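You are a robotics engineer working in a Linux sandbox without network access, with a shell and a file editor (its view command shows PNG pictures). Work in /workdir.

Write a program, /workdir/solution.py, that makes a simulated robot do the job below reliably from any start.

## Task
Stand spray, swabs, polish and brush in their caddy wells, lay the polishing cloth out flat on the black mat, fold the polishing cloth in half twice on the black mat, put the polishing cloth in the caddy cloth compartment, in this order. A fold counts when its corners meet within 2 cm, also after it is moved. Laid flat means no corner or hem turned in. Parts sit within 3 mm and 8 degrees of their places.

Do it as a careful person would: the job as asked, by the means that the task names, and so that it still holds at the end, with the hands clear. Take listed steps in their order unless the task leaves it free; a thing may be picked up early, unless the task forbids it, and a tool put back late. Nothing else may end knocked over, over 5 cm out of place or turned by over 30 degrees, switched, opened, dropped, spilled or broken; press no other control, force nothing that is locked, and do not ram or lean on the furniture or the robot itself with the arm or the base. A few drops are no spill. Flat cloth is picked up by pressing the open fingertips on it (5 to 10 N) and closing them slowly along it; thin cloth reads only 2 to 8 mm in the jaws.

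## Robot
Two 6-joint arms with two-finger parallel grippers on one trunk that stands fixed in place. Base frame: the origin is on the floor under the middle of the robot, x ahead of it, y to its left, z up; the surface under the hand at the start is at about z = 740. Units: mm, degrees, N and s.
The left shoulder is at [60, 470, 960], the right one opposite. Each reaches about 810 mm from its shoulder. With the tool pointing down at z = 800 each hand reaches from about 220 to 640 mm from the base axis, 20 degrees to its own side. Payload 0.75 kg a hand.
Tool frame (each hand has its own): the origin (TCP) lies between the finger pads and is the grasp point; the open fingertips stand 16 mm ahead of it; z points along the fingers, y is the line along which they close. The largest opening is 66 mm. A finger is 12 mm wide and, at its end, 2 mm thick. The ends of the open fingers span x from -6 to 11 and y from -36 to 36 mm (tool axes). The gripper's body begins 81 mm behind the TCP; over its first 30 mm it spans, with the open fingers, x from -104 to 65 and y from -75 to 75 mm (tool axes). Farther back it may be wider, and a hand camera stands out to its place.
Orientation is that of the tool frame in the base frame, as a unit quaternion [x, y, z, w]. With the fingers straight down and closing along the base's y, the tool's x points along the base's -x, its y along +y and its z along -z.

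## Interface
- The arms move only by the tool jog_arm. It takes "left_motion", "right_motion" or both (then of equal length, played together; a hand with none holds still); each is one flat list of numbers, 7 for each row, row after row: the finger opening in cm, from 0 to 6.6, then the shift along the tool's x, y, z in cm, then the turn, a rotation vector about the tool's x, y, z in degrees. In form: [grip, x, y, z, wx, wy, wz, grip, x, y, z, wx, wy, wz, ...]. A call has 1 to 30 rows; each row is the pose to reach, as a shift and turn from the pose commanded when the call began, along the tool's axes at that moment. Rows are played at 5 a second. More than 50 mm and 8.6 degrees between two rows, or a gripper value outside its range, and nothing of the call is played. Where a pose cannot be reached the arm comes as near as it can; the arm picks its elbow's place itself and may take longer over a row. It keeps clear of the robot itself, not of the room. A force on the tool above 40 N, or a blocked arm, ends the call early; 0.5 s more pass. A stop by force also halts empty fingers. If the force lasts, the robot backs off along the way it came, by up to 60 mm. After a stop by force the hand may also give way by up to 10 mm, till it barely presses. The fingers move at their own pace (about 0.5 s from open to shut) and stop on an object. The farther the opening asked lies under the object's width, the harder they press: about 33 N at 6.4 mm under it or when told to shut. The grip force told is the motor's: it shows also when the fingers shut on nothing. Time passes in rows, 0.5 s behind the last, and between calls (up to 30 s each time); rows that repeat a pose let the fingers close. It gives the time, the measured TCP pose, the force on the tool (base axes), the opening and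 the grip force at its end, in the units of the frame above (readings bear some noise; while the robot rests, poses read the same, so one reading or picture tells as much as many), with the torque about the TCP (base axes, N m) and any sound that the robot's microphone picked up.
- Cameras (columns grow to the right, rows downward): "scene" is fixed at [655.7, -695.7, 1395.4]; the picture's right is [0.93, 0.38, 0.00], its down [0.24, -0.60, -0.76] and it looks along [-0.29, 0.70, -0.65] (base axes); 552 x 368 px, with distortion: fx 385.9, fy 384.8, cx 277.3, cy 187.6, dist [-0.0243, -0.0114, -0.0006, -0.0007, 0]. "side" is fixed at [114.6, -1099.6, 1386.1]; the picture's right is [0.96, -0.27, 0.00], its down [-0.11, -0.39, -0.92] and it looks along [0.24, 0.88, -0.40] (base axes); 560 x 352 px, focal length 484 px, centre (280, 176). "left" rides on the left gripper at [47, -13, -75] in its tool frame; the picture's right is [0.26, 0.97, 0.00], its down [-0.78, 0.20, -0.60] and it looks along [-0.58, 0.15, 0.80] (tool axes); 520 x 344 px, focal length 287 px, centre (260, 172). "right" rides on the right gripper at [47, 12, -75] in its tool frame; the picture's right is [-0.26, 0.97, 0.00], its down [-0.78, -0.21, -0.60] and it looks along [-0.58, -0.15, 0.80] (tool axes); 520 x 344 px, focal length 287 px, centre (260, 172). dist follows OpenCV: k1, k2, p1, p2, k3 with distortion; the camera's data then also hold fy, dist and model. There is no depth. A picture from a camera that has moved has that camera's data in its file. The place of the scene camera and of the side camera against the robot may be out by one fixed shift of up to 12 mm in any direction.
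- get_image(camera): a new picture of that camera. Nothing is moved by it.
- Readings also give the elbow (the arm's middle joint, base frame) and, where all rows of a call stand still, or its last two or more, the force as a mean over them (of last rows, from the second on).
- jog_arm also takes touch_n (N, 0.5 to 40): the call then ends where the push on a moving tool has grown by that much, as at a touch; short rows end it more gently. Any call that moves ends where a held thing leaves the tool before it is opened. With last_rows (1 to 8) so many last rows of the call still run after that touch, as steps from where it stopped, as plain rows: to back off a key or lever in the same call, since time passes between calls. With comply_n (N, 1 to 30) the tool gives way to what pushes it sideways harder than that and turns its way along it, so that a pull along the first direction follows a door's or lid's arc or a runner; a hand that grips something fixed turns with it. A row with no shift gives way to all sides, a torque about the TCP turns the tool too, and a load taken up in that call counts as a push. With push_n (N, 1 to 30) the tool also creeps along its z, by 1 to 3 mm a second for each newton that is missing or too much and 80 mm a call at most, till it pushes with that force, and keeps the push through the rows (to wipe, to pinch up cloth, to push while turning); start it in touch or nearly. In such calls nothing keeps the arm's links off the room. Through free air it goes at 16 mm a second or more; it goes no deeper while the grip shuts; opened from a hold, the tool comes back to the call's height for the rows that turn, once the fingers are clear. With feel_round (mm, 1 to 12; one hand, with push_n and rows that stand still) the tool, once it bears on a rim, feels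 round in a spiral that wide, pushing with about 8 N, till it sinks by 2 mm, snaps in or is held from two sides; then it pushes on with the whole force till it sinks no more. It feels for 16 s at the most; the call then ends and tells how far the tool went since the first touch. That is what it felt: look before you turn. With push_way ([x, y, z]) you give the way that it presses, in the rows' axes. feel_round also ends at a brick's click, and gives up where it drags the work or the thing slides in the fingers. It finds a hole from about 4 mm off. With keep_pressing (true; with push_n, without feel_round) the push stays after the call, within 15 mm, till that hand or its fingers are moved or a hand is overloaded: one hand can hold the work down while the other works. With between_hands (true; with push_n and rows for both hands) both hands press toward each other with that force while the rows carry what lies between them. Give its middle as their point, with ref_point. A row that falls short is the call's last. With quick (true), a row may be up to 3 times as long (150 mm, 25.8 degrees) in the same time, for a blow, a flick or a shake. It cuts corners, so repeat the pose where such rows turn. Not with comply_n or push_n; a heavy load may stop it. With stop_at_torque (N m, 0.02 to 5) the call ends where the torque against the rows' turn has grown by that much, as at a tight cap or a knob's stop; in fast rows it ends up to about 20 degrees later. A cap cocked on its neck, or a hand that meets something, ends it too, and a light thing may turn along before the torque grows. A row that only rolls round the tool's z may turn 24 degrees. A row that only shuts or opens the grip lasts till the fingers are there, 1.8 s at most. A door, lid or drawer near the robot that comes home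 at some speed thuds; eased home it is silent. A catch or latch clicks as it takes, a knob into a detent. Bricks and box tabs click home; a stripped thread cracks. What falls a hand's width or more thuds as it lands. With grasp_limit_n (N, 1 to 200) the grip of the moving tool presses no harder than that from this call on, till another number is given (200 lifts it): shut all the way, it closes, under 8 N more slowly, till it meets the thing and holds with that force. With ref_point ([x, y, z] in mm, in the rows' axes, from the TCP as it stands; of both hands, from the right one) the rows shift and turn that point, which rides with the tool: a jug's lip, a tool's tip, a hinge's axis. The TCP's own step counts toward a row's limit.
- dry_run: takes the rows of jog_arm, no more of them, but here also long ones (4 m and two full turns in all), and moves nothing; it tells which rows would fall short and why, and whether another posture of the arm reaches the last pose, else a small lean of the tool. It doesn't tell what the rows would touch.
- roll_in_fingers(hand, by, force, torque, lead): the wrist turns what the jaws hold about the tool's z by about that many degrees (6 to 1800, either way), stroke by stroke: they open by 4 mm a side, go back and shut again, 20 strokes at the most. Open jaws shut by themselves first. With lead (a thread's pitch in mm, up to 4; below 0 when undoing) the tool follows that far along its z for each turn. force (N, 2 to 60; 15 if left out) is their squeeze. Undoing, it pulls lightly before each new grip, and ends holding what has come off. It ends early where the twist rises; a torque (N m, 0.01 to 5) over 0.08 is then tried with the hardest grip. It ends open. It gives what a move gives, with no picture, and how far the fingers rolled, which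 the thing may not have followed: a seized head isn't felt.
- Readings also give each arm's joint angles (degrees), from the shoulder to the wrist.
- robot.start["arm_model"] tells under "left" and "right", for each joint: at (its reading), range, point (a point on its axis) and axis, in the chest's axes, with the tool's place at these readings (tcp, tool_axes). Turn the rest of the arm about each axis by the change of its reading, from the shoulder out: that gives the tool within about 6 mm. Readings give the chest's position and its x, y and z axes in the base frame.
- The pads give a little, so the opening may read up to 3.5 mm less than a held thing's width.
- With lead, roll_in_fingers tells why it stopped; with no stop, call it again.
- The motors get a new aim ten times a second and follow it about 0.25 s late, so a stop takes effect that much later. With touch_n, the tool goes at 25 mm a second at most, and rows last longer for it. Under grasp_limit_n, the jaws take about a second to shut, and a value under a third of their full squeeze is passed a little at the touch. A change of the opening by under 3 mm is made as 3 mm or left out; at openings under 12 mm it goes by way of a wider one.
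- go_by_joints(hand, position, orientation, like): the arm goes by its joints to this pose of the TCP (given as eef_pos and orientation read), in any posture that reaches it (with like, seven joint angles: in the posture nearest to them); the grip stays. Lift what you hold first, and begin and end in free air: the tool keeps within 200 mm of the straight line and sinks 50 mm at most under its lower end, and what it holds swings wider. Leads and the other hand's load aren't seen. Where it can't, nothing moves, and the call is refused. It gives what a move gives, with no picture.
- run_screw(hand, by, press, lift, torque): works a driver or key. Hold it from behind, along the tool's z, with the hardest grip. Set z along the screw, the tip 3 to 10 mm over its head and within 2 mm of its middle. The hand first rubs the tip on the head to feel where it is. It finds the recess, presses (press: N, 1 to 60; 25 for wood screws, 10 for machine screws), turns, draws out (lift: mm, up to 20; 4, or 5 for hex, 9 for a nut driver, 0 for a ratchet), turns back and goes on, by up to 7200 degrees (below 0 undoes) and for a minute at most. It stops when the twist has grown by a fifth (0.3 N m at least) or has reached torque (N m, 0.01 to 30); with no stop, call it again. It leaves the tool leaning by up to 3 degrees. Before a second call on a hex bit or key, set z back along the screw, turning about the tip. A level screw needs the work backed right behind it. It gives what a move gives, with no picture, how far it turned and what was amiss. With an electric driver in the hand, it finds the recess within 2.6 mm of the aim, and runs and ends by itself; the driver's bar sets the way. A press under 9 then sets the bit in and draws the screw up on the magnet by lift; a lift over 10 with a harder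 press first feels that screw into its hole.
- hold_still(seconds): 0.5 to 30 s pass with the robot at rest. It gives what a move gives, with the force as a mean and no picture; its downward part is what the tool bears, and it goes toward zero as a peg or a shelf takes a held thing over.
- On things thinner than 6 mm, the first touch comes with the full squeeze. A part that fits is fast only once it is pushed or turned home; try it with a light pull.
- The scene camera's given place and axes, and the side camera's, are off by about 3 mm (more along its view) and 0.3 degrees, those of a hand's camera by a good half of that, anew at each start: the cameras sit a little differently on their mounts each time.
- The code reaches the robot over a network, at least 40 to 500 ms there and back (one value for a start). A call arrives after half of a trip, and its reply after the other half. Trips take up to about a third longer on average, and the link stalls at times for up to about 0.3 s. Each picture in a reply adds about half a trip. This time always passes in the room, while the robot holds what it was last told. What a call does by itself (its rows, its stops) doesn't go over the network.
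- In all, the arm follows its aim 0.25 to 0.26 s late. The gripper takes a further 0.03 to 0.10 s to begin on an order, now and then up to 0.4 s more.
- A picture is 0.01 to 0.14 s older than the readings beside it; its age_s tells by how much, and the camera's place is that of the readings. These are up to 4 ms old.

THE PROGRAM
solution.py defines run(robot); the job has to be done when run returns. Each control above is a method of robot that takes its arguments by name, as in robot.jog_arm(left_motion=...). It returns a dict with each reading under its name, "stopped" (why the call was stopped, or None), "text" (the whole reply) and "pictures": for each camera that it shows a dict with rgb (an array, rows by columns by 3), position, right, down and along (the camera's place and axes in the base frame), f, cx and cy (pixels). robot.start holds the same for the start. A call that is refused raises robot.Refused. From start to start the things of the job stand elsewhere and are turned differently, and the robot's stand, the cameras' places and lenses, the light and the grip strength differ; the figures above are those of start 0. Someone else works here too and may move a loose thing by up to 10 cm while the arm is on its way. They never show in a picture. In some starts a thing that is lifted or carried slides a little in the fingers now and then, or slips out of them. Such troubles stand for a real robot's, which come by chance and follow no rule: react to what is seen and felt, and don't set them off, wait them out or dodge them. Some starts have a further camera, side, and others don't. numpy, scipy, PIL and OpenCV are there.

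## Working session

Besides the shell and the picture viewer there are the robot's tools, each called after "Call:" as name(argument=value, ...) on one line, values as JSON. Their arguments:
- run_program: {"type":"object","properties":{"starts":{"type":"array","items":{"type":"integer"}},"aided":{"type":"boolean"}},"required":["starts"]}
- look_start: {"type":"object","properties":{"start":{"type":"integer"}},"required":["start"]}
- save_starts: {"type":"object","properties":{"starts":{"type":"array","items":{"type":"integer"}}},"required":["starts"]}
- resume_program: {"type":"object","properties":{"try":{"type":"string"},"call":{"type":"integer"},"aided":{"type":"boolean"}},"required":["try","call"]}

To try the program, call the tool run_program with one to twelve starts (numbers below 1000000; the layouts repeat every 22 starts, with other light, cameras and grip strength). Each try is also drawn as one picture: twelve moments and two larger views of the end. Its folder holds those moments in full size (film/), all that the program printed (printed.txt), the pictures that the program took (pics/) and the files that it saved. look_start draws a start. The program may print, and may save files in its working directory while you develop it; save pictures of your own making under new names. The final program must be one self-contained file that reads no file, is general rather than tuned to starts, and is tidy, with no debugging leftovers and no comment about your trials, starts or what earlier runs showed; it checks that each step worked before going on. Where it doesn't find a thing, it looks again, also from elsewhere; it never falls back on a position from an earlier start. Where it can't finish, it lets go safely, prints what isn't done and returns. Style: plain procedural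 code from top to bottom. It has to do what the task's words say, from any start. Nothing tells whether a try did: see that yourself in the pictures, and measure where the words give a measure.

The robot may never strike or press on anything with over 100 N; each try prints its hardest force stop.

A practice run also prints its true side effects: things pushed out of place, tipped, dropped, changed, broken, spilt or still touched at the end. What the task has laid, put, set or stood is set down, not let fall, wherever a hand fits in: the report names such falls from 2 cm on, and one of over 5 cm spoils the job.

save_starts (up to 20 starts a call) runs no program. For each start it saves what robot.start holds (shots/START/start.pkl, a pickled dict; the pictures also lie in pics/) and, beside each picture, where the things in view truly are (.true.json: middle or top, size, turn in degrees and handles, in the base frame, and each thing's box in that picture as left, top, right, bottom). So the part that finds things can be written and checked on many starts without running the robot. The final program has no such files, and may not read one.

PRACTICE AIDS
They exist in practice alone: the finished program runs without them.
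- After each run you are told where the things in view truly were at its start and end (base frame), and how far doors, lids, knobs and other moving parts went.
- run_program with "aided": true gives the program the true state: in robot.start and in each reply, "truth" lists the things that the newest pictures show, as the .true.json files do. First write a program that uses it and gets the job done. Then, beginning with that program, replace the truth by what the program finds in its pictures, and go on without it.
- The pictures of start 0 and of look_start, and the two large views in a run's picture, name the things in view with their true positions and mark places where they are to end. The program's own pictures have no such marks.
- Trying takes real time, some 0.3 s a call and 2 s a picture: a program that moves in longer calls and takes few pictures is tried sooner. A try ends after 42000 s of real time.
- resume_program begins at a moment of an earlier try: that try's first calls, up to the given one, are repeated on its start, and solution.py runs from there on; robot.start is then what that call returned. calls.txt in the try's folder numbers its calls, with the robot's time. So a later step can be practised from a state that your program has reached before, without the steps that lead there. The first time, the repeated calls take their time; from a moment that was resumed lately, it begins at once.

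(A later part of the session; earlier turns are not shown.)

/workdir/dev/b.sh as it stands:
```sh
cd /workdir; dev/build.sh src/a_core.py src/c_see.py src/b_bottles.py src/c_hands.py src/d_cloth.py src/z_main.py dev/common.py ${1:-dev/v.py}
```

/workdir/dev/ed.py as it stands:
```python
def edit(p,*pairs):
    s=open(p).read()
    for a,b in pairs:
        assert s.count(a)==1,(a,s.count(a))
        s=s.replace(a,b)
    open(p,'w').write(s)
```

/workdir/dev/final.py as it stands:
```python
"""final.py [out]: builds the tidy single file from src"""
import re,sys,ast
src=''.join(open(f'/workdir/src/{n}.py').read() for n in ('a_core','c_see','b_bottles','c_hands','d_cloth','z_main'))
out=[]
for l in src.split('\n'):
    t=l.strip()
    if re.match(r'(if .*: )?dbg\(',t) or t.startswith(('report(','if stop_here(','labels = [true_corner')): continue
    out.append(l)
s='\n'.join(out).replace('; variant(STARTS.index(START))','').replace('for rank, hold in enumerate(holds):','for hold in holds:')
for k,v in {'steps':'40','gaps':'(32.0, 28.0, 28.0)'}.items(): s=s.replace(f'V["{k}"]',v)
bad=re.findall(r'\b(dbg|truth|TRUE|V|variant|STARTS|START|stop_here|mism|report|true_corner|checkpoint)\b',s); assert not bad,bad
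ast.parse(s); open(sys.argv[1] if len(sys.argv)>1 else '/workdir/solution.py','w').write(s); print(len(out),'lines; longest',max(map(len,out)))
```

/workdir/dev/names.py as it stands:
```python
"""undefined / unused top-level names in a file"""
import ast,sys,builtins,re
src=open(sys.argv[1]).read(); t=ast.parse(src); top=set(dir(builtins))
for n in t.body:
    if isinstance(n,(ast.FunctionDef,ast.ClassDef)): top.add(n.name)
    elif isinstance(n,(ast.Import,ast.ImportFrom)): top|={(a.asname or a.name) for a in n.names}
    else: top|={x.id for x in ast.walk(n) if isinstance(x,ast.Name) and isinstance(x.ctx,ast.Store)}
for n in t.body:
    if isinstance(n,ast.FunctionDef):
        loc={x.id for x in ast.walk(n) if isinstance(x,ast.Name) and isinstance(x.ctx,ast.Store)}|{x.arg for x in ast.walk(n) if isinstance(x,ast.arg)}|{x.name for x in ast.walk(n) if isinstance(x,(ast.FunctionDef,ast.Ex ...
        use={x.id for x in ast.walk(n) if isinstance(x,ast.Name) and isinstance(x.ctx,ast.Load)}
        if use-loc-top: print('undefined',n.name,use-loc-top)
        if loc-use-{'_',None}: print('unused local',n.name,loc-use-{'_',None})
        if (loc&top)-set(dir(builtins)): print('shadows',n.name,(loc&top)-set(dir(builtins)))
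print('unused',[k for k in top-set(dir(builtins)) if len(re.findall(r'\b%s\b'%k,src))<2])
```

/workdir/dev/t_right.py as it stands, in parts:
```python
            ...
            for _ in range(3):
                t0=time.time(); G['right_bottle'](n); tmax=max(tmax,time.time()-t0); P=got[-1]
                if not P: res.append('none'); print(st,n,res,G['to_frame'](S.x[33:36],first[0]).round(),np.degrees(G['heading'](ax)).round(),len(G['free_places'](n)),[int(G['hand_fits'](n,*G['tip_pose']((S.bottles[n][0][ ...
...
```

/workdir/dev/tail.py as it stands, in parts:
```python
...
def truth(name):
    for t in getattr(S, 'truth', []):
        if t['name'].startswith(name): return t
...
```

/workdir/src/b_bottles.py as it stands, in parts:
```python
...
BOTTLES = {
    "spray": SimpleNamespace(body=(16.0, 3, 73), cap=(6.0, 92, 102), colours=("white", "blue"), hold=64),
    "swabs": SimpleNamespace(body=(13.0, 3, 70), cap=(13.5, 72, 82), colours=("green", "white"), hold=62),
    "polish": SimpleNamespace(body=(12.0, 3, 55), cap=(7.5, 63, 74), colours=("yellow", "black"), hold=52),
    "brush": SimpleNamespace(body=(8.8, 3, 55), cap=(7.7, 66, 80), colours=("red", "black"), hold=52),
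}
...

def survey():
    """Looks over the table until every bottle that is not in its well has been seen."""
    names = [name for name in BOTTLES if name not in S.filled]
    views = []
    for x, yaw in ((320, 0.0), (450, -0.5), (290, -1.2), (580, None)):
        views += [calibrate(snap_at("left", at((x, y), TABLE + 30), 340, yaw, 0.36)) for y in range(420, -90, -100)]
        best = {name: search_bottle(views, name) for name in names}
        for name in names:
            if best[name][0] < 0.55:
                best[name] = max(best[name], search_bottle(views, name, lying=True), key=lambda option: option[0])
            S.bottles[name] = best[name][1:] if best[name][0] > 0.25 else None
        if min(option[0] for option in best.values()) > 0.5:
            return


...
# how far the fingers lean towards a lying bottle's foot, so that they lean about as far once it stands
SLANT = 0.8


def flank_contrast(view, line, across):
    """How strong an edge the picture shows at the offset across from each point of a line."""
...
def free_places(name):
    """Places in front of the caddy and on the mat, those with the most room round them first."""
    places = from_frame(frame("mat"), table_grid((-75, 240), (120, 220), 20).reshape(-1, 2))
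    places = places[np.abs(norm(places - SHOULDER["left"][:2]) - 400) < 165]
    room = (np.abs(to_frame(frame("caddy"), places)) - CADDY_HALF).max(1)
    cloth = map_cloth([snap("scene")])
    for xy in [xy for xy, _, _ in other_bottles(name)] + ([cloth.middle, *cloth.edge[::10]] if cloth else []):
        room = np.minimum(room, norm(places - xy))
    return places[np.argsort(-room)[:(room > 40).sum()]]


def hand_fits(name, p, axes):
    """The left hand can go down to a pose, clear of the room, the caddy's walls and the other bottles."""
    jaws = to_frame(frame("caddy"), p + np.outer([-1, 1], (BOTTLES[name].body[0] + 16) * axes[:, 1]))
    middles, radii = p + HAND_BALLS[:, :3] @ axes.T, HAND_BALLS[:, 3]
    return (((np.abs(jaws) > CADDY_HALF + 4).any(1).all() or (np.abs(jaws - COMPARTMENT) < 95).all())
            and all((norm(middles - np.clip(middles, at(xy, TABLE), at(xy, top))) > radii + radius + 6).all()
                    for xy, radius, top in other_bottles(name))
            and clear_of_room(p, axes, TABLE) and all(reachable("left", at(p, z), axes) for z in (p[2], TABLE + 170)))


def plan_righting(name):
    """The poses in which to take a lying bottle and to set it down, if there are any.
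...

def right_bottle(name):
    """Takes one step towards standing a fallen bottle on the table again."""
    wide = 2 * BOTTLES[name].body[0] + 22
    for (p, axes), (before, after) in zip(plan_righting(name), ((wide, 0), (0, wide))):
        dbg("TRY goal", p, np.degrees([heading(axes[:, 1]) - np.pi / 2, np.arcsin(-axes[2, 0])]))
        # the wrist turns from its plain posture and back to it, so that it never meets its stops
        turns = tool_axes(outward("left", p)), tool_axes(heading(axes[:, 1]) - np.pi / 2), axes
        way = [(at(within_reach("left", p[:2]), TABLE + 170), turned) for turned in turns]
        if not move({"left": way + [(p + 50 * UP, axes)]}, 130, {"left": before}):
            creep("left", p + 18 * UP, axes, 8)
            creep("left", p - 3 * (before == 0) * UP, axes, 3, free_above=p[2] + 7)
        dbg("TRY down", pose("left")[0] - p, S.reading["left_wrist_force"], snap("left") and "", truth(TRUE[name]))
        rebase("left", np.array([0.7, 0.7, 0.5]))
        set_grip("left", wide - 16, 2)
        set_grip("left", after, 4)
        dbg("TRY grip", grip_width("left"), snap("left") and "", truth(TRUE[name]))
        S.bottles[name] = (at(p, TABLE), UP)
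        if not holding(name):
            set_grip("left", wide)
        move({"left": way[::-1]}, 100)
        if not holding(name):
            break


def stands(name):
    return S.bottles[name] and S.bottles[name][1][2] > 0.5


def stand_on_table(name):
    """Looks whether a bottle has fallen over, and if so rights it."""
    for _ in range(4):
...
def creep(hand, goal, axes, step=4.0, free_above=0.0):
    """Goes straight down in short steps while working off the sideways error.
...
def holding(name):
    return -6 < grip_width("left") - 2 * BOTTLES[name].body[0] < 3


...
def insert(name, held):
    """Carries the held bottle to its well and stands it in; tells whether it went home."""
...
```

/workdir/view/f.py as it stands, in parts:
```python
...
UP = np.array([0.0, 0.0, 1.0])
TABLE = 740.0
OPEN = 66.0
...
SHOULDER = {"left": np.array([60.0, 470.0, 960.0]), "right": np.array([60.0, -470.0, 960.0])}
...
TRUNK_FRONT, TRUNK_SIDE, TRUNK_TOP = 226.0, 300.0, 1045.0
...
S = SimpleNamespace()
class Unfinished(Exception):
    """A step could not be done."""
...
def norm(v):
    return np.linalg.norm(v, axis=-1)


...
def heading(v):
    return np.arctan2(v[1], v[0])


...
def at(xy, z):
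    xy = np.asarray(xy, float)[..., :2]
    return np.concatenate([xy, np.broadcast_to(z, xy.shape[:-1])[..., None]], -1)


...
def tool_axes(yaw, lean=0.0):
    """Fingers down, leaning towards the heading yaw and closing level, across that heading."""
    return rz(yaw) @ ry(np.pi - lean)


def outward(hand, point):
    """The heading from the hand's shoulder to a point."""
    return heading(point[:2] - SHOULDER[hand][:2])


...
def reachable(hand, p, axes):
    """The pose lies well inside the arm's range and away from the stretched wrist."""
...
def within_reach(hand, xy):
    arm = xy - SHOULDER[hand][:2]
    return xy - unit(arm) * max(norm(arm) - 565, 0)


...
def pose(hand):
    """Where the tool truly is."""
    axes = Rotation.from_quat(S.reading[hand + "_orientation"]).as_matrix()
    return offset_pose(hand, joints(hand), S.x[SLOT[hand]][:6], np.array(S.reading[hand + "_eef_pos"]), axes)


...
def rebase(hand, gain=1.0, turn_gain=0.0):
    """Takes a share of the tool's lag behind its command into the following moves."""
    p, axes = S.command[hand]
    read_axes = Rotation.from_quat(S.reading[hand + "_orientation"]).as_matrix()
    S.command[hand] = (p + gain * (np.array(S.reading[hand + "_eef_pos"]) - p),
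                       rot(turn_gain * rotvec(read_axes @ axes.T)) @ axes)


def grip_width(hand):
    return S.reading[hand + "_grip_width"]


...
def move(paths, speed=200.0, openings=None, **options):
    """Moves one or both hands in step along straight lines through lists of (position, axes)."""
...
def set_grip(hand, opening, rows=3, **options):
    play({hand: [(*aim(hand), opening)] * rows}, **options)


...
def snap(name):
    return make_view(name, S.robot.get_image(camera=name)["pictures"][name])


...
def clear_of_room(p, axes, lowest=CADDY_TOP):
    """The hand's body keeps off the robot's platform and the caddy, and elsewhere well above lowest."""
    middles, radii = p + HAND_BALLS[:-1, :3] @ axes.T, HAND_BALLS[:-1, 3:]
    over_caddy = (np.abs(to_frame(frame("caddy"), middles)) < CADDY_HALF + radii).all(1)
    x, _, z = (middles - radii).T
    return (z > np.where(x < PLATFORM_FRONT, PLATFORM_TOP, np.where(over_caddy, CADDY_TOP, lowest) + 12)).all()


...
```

View /workdir/view/y.png

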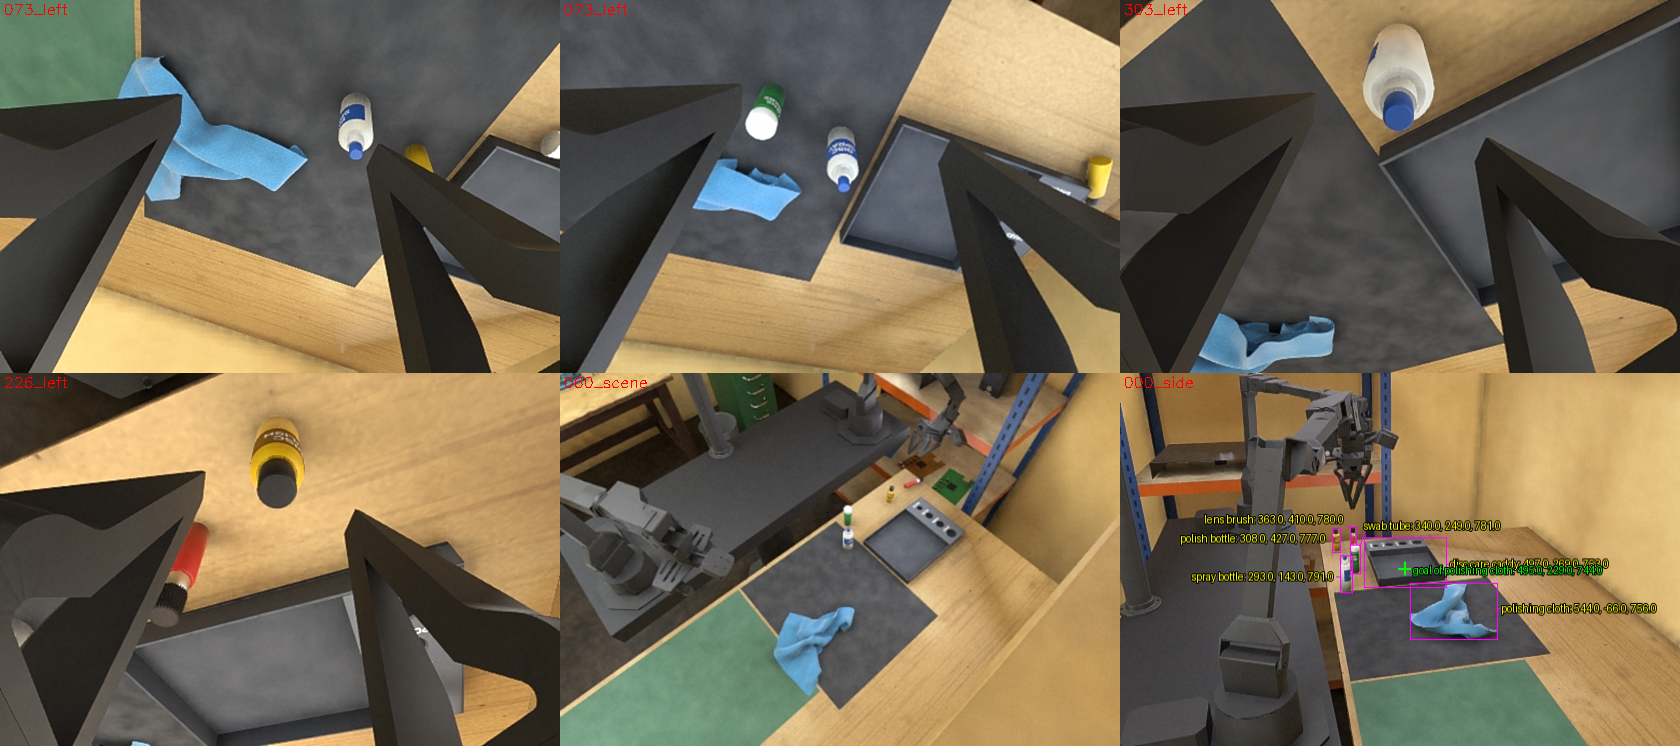

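```bash
cd /workdir && python3 - <<'E'
import sys; sys.path.insert(0,'dev')
from ed import edit
s=open('src/b_bottles.py').read()
old=s[s.index('def right_bottle(name):'):s.index('def stands(name)')]
new='''def right_bottle(name):
    """Takes one step towards standing a fallen bottle on the table again."""
    plan, width = plan_righting(name), 2 * BOTTLES[name].body[0]
    if not plan:
        raise Unfinished(f"the {name} has fallen where the fingers have no room")
    for (p, axes), (before, after) in zip(plan, ((width + 16, 0), (0, width + 22))):
        dbg("TRY goal", p, np.degrees([heading(axes[:, 1]) - np.pi / 2, np.arcsin(-axes[2, 0])]))
        # the wrist turns from its plain posture and back to it, so that it never meets its stops
        turns = tool_axes(outward("left", p)), tool_axes(heading(axes[:, 1]) - np.pi / 2), axes
        way = [(at(within_reach("left", p[:2]), TABLE + 170), turned) for turned in turns]
        if not move({"left": way + [(p + 50 * UP, axes)]}, 130, {"left": before}):
            creep("left", p + 18 * UP, axes, 8)
            creep("left", p - 3 * holding(name) * UP, axes, 3, free_above=p[2] + 7)
        elif before or holding(name):
            raise Unfinished(f"the arm met something while righting the {name}")
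        dbg("TRY down", pose("left")[0] - p, S.reading["left_wrist_force"], snap("left") and "", truth(TRUE[name]))
        rebase("left", np.array([0.7, 0.7, 0.5]))
        set_grip("left", width + 6, 2)
        set_grip("left", after, 4)
        dbg("TRY grip", grip_width("left"), snap("left") and "", truth(TRUE[name]))
        S.bottles[name] = (at(p, TABLE), UP)
        if not holding(name):
            set_grip("left", width + 22)
        move({"left": way[::-1]}, 100)
        if not holding(name):
            break
    set_grip("left", OPEN, 2)


'''
edit('src/b_bottles.py',(old,new),
('SLANT = 0.8\n','SLANT = 0.8\n# how far to the left the hand may go without meeting the shelves beside the table\nLEFT_LIMIT = 550.0\n'),
('''            and clear_of_room(p, axes, TABLE) and all(reachable("left", at(p, z), axes) for z in (p[2], TABLE + 170)))''',
 '''            and (middles[:, 1] + radii < LEFT_LIMIT).all() and clear_of_room(p, axes, TABLE)
            and all(reachable("left", at(p, z), axes) for z in (p[2], TABLE + 170)))'''),
('places = places[np.abs(norm(places - SHOULDER["left"][:2]) - 400) < 165]','places = places[(np.abs(norm(places - SHOULDER["left"][:2]) - 400) < 165) & (places[:, 0] > TRUNK_FRONT + 20)]'),
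('''def survey():
    """Looks over the table until every bottle that is not in its well has been seen."""''','''def survey(fallen=None):
    """Looks over the table until every bottle that is not in its well has been seen.

    A bottle is also sought lying if it is not clearly seen standing, or if it is named as perhaps fallen.
    """'''),
('if best[name][0] < 0.55:','if best[name][0] < 0.55 or name == fallen:'),
('            survey()\n','            survey(name if attempt % 2 else None)\n'))
s=open('dev/t_right.py').read()
s=s.replace("""t0=time.time(); G['right_bottle'](n); tmax""","""keep=S.bottles[n]; t0=time.time()
                try: G['right_bottle'](n)
                except G['Unfinished'] as e: assert 'no room' in str(e)
                S.bottles[n]=keep; tmax""")
open('dev/t_right.py','w').write(s)
E
python3 dev/final.py view/f.py; python3 dev/names.py view/f.py; OMP_NUM_THREADS=1 timeout 280 python3 dev/t_right.py | tail -25 | cut -c1-150; grep -n 'for _ in range' view/f.py | tail -2; wc -l runs/060_*/calls.txt runs/054_start1013/calls.txt; ls runs/054_start1013/pics/*scene.png | wc -l; ls runs/060_start1025/pics/*scene.png | wc -l; diff <(cat dev/final_060.py) view/f.py | grep '^<' | head -60
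```

```text
2137 lines; longest 120
unused ['run']
0 polish ['none'] [-178.  153.] 10.0 90 [0, 0] 301.0 0.33
0 brush ['none'] [-135.  115.] -75.0 92 [0, 0] 336.0 0.33
3 swabs ['none'] [-136.  199.] 69.0 81 [0, 0] 275.0 0.4
3 swabs ['none'] [-140.  161.] -70.0 81 [0, 0] 270.0 0.4
3 swabs ['none'] [-136.  199.] 69.0 81 [0, 0] 275.0 0.4
3 swabs ['none'] [-127.  189.] 29.0 81 [0, 0] 298.0 0.4
5 brush ['none'] [-131.  180.] 143.0 90 [0, 0] 216.0 0.36
5 brush ['none'] [-95. 170.] 2.0 90 [0, 0] 310.0 0.36
5 brush ['none'] [-133.  177.] 152.0 90 [0, 0] 210.0 0.36
6 swabs ['none'] [-131. -295.] -124.0 66 [0, 0] 613.0 0.38
6 swabs ['none'] [-133. -293.] -132.0 66 [0, 0] 606.0 0.38
7 spray ['none'] [-131. -165.] 93.0 65 [0, 0] 436.0 0.35
12 swabs ['none'] [-128. -328.] 172.0 54 [0, 0] 611.0 0.29
12 swabs ['none'] [ -96. -312.] 46.0 54 [0, 0] 627.0 0.29
15 spray ['none'] [-171.  -29.] 130.0 48 [0, 0] 302.0 0.36
21 swabs ['none'] [ -15. -257.] 64.0 72 [0, 0] 613.0 0.33
21 swabs ['none'] [ -36. -291.] -134.0 72 [0, 0] 641.0 0.33
Counter({('laid', 'up'): 197, ('up',): 18, ('none',): 17, ('laid', 'laid', 'up'): 2}) 0.26247501373291016
1370:    for _ in range(3):
2072:    for _ in range(40):
   591 runs/060_start1025/calls.txt
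   659 runs/060_start1026/calls.txt
   604 runs/060_start1027/calls.txt
   595 runs/060_start1028/calls.txt
   598 runs/060_start1029/calls.txt
   595 runs/060_start1030/calls.txt
   203 runs/060_start1031/calls.txt
   671 runs/060_start1032/calls.txt
   625 runs/060_start1033/calls.txt
   598 runs/060_start1034/calls.txt
   590 runs/060_start1035/calls.txt
   699 runs/060_start1036/calls.txt
  1801 runs/054_start1013/calls.txt
  8829 total
41
12
< def survey():
<     """Looks over the table until every bottle that is not in its well has been seen."""
<             if best[name][0] < 0.55:
< # ---------------------------------------------------------------- standing the bottles in their wells
< 
< def well_rim(name):
<     return at(from_frame(frame("caddy"), WELLS[name][:2]), CADDY_TOP)
< 
< 
<     for _ in range(6):
<             survey()
<         held = S.bottles[name] and S.bottles[name][1][2] > 0.5 and pick_standing(name)
< # ---------------------------------------------------------------- seeing the cloth
< 
< SIDE = 298.0
< CELL = 1.5
< 
< 
< def cloth_colour(view):
<     """How much each pixel looks like the light blue cloth, also where it has a pale sheen or is overexposed."""
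<     r, g, b = np.moveaxis(view.rgb / view.light[..., None], -1, 0)
<     blue = np.maximum(ramp(b - r, 0.12, 0.42), ramp(b - r, 0.1, 0.2) * ramp(view.light, 150, 190))
<     glare = ramp(view.raw[..., 2] * 1.0, 235, 250) * ramp(view.raw[..., 1] * 1.0 - view.raw[..., 0], 10, 25)
<     return np.maximum(blue * ramp(b - g, -0.05, 0.05) * ramp(g - r, 0.03, 0.13), glare)
< 
< 
< def cloth_layers(views, xy, z):
<     """For each view, how cloth-coloured these points look; nan where it does not see them."""
<     layers = []
<     for view in views:
<         pixels = project(view, at(xy, z))
<         layers.append(np.where(sample(view.free, pixels) > 0.99, sample(cloth_colour(view), pixels), np.nan))
<     return np.array(layers)
< 
< 
< def map_cloth(views, z=TABLE + 2):
<     """The anticlockwise outline, in steps of 1 mm, of what all views show as cloth at this height, or None."""
<     grid = table_grid(frame("mat")[:2] + [20, 60], (380, 440), CELL)
<     shown = (np.nan_to_num(np.fmin.reduce(cloth_layers(views, grid, z))) > 0.5).astype(np.uint8)
<     for operation, size in ((cv2.MORPH_OPEN, 3), (cv2.MORPH_CLOSE, 5)):
<         shown = cv2.morphologyEx(shown, operation, np.ones((size, size), np.uint8))
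<     contours = cv2.findContours(shown, cv2.RETR_EXTERNAL, cv2.CHAIN_APPROX_NONE)[0]
<     contour = max(contours, key=cv2.contourArea, default=None)
<     if contour is None or cv2.contourArea(contour) * CELL ** 2 < 3000:
<         return None
<     edge = gaussian_filter1d(grid[contour[:, 0, 1], contour[:, 0, 0]], 1.2, axis=0, mode="wrap")
<     if cv2.contourArea(edge.astype(np.float32), True) < 0:
<         edge = edge[::-1]
<     length = np.r_[0, np.cumsum(norm(np.diff(edge, axis=0)))]
<     edge = np.stack([np.interp(np.arange(length[-1]), length, column) for column in edge.T], -1)
<     inward = unit(np.roll(edge, -2, 0) - np.roll(edge, 2, 0))[:, ::-1] * [-1, 1]
<     edge -= CELL / 2 * inward
<     moments = cv2.moments(edge.astype(np.float32))
<     unseen = np.isnan(cloth_layers(views, edge - 5 * inward, z)).all(0)
<     return SimpleNamespace(views=views, z=z, edge=edge, inward=inward, unseen=edge[unseen],
<                            share=moments["m00"] / SIDE ** 2,
<                            middle=np.array([moments["m10"], moments["m01"]]) / moments["m00"])
< 
< 
< def see_cloth():
```

```bash
cd /workdir && python3 dev/final.py && cp solution.py dev/final_063.py && python3 dev/names.py solution.py; sed -n '/^def survey/,/^def well_rim/p;/^def stand_bottle/,/^# ---/p' solution.py; tail -28 solution.py; grep -nE 'dbg|truth|open\(|pickle|START|V\[' solution.py; python3 - <<'E'
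import ast
def defs(p): return {getattr(n,'name',None) or ast.unparse(n).split('=')[0]:ast.dump(n) for n in ast.parse(open(p).read()).body}
a,b=defs('dev/final_060.py'),defs('solution.py')
print('changed',[k for k in b if k in a and a[k]!=b[k]],'new',[k for k in b if k not in a],'gone',[k for k in a if k not in b])
E
```

```text
2137 lines; longest 120
unused ['run']
def survey(fallen=None):
    """Looks over the table until every bottle that is not in its well has been seen.

    A bottle is also sought lying if it is not clearly seen standing, or if it is named as perhaps fallen.
    """
    names = [name for name in BOTTLES if name not in S.filled]
    views = []
    for x, yaw in ((320, 0.0), (450, -0.5), (290, -1.2), (580, None)):
        views += [calibrate(snap_at("left", at((x, y), TABLE + 30), 340, yaw, 0.36)) for y in range(420, -90, -100)]
        best = {name: search_bottle(views, name) for name in names}
        for name in names:
            if best[name][0] < 0.55 or name == fallen:
                best[name] = max(best[name], search_bottle(views, name, lying=True), key=lambda option: option[0])
            S.bottles[name] = best[name][1:] if best[name][0] > 0.25 else None
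        if min(option[0] for option in best.values()) > 0.5:
            return


def other_bottles(name):
    """Place, radius and top of every other bottle."""
    return [(place[0][:2], BOTTLES[other].body[0], place[0][2] + BOTTLES[other].cap[2] * place[1][2])
            for other, place in S.bottles.items() if other != name and place]


# ---------------------------------------------------------------- righting a fallen bottle

# how far the fingers lean towards a lying bottle's foot, so that they lean about as far once it stands
SLANT = 0.8
# how far to the left the hand may go without meeting the shelves beside the table
LEFT_LIMIT = 550.0


def flank_contrast(view, line, across):
    """How strong an edge the picture shows at the offset across from each point of a line."""
    pixels = project(view, line[:, None] + across + np.outer(np.arange(-2, 2.1, 0.5), unit(across)))
    strip = gaussian_filter1d(np.array([sample(view.rgb[..., k], pixels) for k in range(3)]), 1.5, axis=1)
    return np.ptp(strip, axis=2).max(0) * (sample(view.free, pixels) > 0.99).all(1)


def slide_along(views, name, foot, axis):
    """Slides and reverses a lying bottle on its line till the flanks of body and cap meet edges in the pictures."""
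    bottle, steps = BOTTLES[name], np.arange(-120.0, 200.0)
    line = foot + steps[:, None] * axis
    body = cap = 0
    for view, sign in product(views, (-1, 1)):
        side = sign * unit(np.cross(axis, view.p - foot))
        coloured = sample(colour_map(view, bottle.colours[1]), project(view, line))
        body += ramp(flank_contrast(view, line, bottle.body[0] * side), 15, 50)
        cap += ramp(flank_contrast(view, line, bottle.cap[0] * side), 3, 20) * coloured

    def score(option):
        heights = option[1] * (steps - option[0])
        return sum(edge @ ramp(np.minimum(heights - low, top - heights), -7, 3)
                   for edge, (_, low, top) in ((body, bottle.body), (cap, bottle.cap)))

    slide, sign = max(product(steps, (-1, 1)), key=score)
    return foot + slide * axis, sign * axis


def inspect_bottle(name):
    """Looks closely, from two sides, at where a bottle was last, and notes how it stands or lies."""
    middle = S.bottles[name][0] + 35 * S.bottles[name][1]
    views = [calibrate(snap_at("left", middle, 260, outward("left", middle) + turn, 0.2)) for turn in (0.7, -0.4)]
    best = (0.45, (at(middle, TABLE), UP))
    for lying in (False, True):
        score, *found = search_bottle(views, name, middle[:2], (120, 120), lying)
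        qualities = []
        for view in 2 * views if score > 0.25 else []:
            found = slide_along(views, name, *found) if lying else found
            *found, quality = fit_bottle(view, name, *found, 3 * np.eye(3)[:2], [0.1 * UP])
            qualities.append(quality)
        best = max(best, (sum(qualities[2:]) / 2, found), key=lambda option: option[0])
    S.bottles[name] = best[1]


def free_places(name):
    """Places in front of the caddy and on the mat, those with the most room round them first."""
    places = from_frame(frame("mat"), table_grid((-75, 240), (120, 220), 20).reshape(-1, 2))
    places = places[(np.abs(norm(places - SHOULDER["left"][:2]) - 400) < 165) & (places[:, 0] > TRUNK_FRONT + 20)]
    room = (np.abs(to_frame(frame("caddy"), places)) - CADDY_HALF).max(1)
    cloth = map_cloth([snap("scene")])
    for xy in [xy for xy, _, _ in other_bottles(name)] + ([cloth.middle, *cloth.edge[::10]] if cloth else []):
        room = np.minimum(room, norm(places - xy))
    return places[np.argsort(-room)[:(room > 40).sum()]]


def hand_fits(name, p, axes):
    """The left hand can go down to a pose, clear of the room, the caddy's walls and the other bottles."""
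    jaws = to_frame(frame("caddy"), p + np.outer([-1, 1], (BOTTLES[name].body[0] + 16) * axes[:, 1]))
    middles, radii = p + HAND_BALLS[:, :3] @ axes.T, HAND_BALLS[:, 3]
    return (((np.abs(jaws) > CADDY_HALF + 4).any(1).all() or (np.abs(jaws - COMPARTMENT) < 95).all())
            and all((norm(middles - np.clip(middles, at(xy, TABLE), at(xy, top))) > radii + radius + 6).all()
                    for xy, radius, top in other_bottles(name))
            and (middles[:, 1] + radii < LEFT_LIMIT).all() and clear_of_room(p, axes, TABLE)
            and all(reachable("left", at(p, z), axes) for z in (p[2], TABLE + 170)))


def plan_righting(name):
    """The poses in which to take a lying bottle and to set it down, if there are any.

    It is set upright where there is room to take it on the slant, and otherwise laid down where there is such room.
    """
    foot, axis = S.bottles[name]
    xy, to_foot = (foot + (BOTTLES[name].body[2] / 2 + 4) * axis)[:2], heading(-axis)
    ends = [(place, outward("left", place) + turn)
            for place, turn in product(free_places(name), sorted(np.arange(-3, 3, 0.25), key=abs))]
    height = 2 + (CADDY_FLOOR - TABLE) * (np.abs(to_frame(frame("caddy"), xy)) < CADDY_HALF).all()
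    p, axes = tip_pose((xy, to_foot, SLANT), height)
    for place, yaw in ends if hand_fits(name, p, axes) else []:
        upright = tool_axes(yaw, SLANT - np.pi / 2)
        stand = at(place, TABLE) + upright @ axes.T @ (p - foot), upright
        if hand_fits(name, *stand):
            return [(p, axes), stand]
    for lean, flip in product((0.0, 0.25, -0.25, 0.5, -0.5), (0, np.pi)):
        take = tip_pose((xy, to_foot + flip, lean), height)
        for place, yaw in ends if hand_fits(name, *take) else []:
            grips = (place, yaw + flip, lean), (place, yaw - 0.15, SLANT), (place, yaw + 0.15, SLANT)
            if all(hand_fits(name, *tip_pose(grip)) for grip in grips):
                return [take, tip_pose(grips[0], 2)]
    return []


def right_bottle(name):
    """Takes one step towards standing a fallen bottle on the table again."""
    plan, width = plan_righting(name), 2 * BOTTLES[name].body[0]
    if not plan:
        raise Unfinished(f"the {name} has fallen where the fingers have no room")
    for (p, axes), (before, after) in zip(plan, ((width + 16, 0), (0, width + 22))):
        # the wrist turns from its plain posture and back to it, so that it never meets its stops
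        turns = tool_axes(outward("left", p)), tool_axes(heading(axes[:, 1]) - np.pi / 2), axes
        way = [(at(within_reach("left", p[:2]), TABLE + 170), turned) for turned in turns]
        if not move({"left": way + [(p + 50 * UP, axes)]}, 130, {"left": before}):
            creep("left", p + 18 * UP, axes, 8)
            creep("left", p - 3 * holding(name) * UP, axes, 3, free_above=p[2] + 7)
        elif before or holding(name):
            raise Unfinished(f"the arm met something while righting the {name}")
        rebase("left", np.array([0.7, 0.7, 0.5]))
        set_grip("left", width + 6, 2)
        set_grip("left", after, 4)
        S.bottles[name] = (at(p, TABLE), UP)
        if not holding(name):
            set_grip("left", width + 22)
        move({"left": way[::-1]}, 100)
        if not holding(name):
            break
    set_grip("left", OPEN, 2)


def stands(name):
    return S.bottles[name] and S.bottles[name][1][2] > 0.5


def stand_on_table(name):
    """Looks whether a bottle has fallen over, and if so rights it."""
    for _ in range(4):
        inspect_bottle(name)
        if stands(name):
            return
        right_bottle(name)


# ---------------------------------------------------------------- standing the bottles in their wells

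def well_rim(name):
def stand_bottle(name):
    for attempt in range(6):
        if not S.bottles.get(name):
            survey(name if attempt % 2 else None)
        if S.bottles[name] and (attempt or not stands(name)):
            stand_on_table(name)
        held = stands(name) and pick_standing(name)
        home = held and insert(name, held)
        rebase("left", np.array([0.7, 0.7, 0.5]))
        go("left", aim("left")[0], opening=2 * BOTTLES[name].body[0] + 22)
        go("left", at(aim("left")[0], TABLE + 170), speed=120)
        set_grip("left", OPEN, 2)
        if home and seated(name):
            S.filled.add(name)
            S.bottles[name] = (at(well_rim(name), CADDY_FLOOR), UP)
            return
        S.bottles[name] = None
    raise Unfinished(f"the {name} would not go into its well")


# ---------------------------------------------------------------- handling cloth
        history.append(step)
    raise Unfinished("the cloth is not folded and stowed")


# ---------------------------------------------------------------- the job

def set_down():
    """Lowers whatever a hand still holds till it bears on something, and lets go of it."""
    for hand in HANDS:
        if S.opening[hand] < 1 and grip_width(hand) > 0.7:
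            creep(hand, at(pose(hand)[0], TABLE + TIP + 8), aim(hand)[1], 6, free_above=np.inf)
            set_grip(hand, min(grip_width(hand) + 22, OPEN))


def run(robot):
    begin(robot)
    try:
        park(*HANDS)
        find_mat()
        find_caddy()
        for name in BOTTLES:
            stand_bottle(name)
        fold_and_stow_cloth()
    except (Unfinished, robot.Refused) as reason:
        set_down()
        undone = [name for name in BOTTLES if name not in S.filled] + ["polishing cloth"]
        print(f"Not done: {', '.join(undone)} ({reason})")
    park(*HANDS)
changed ['survey', 'stand_bottle'] new ['SLANT ', 'LEFT_LIMIT ', 'flank_contrast', 'slide_along', 'inspect_bottle', 'free_places', 'hand_fits', 'plan_righting', 'right_bottle', 'stands', 'stand_on_table'] gone []
```

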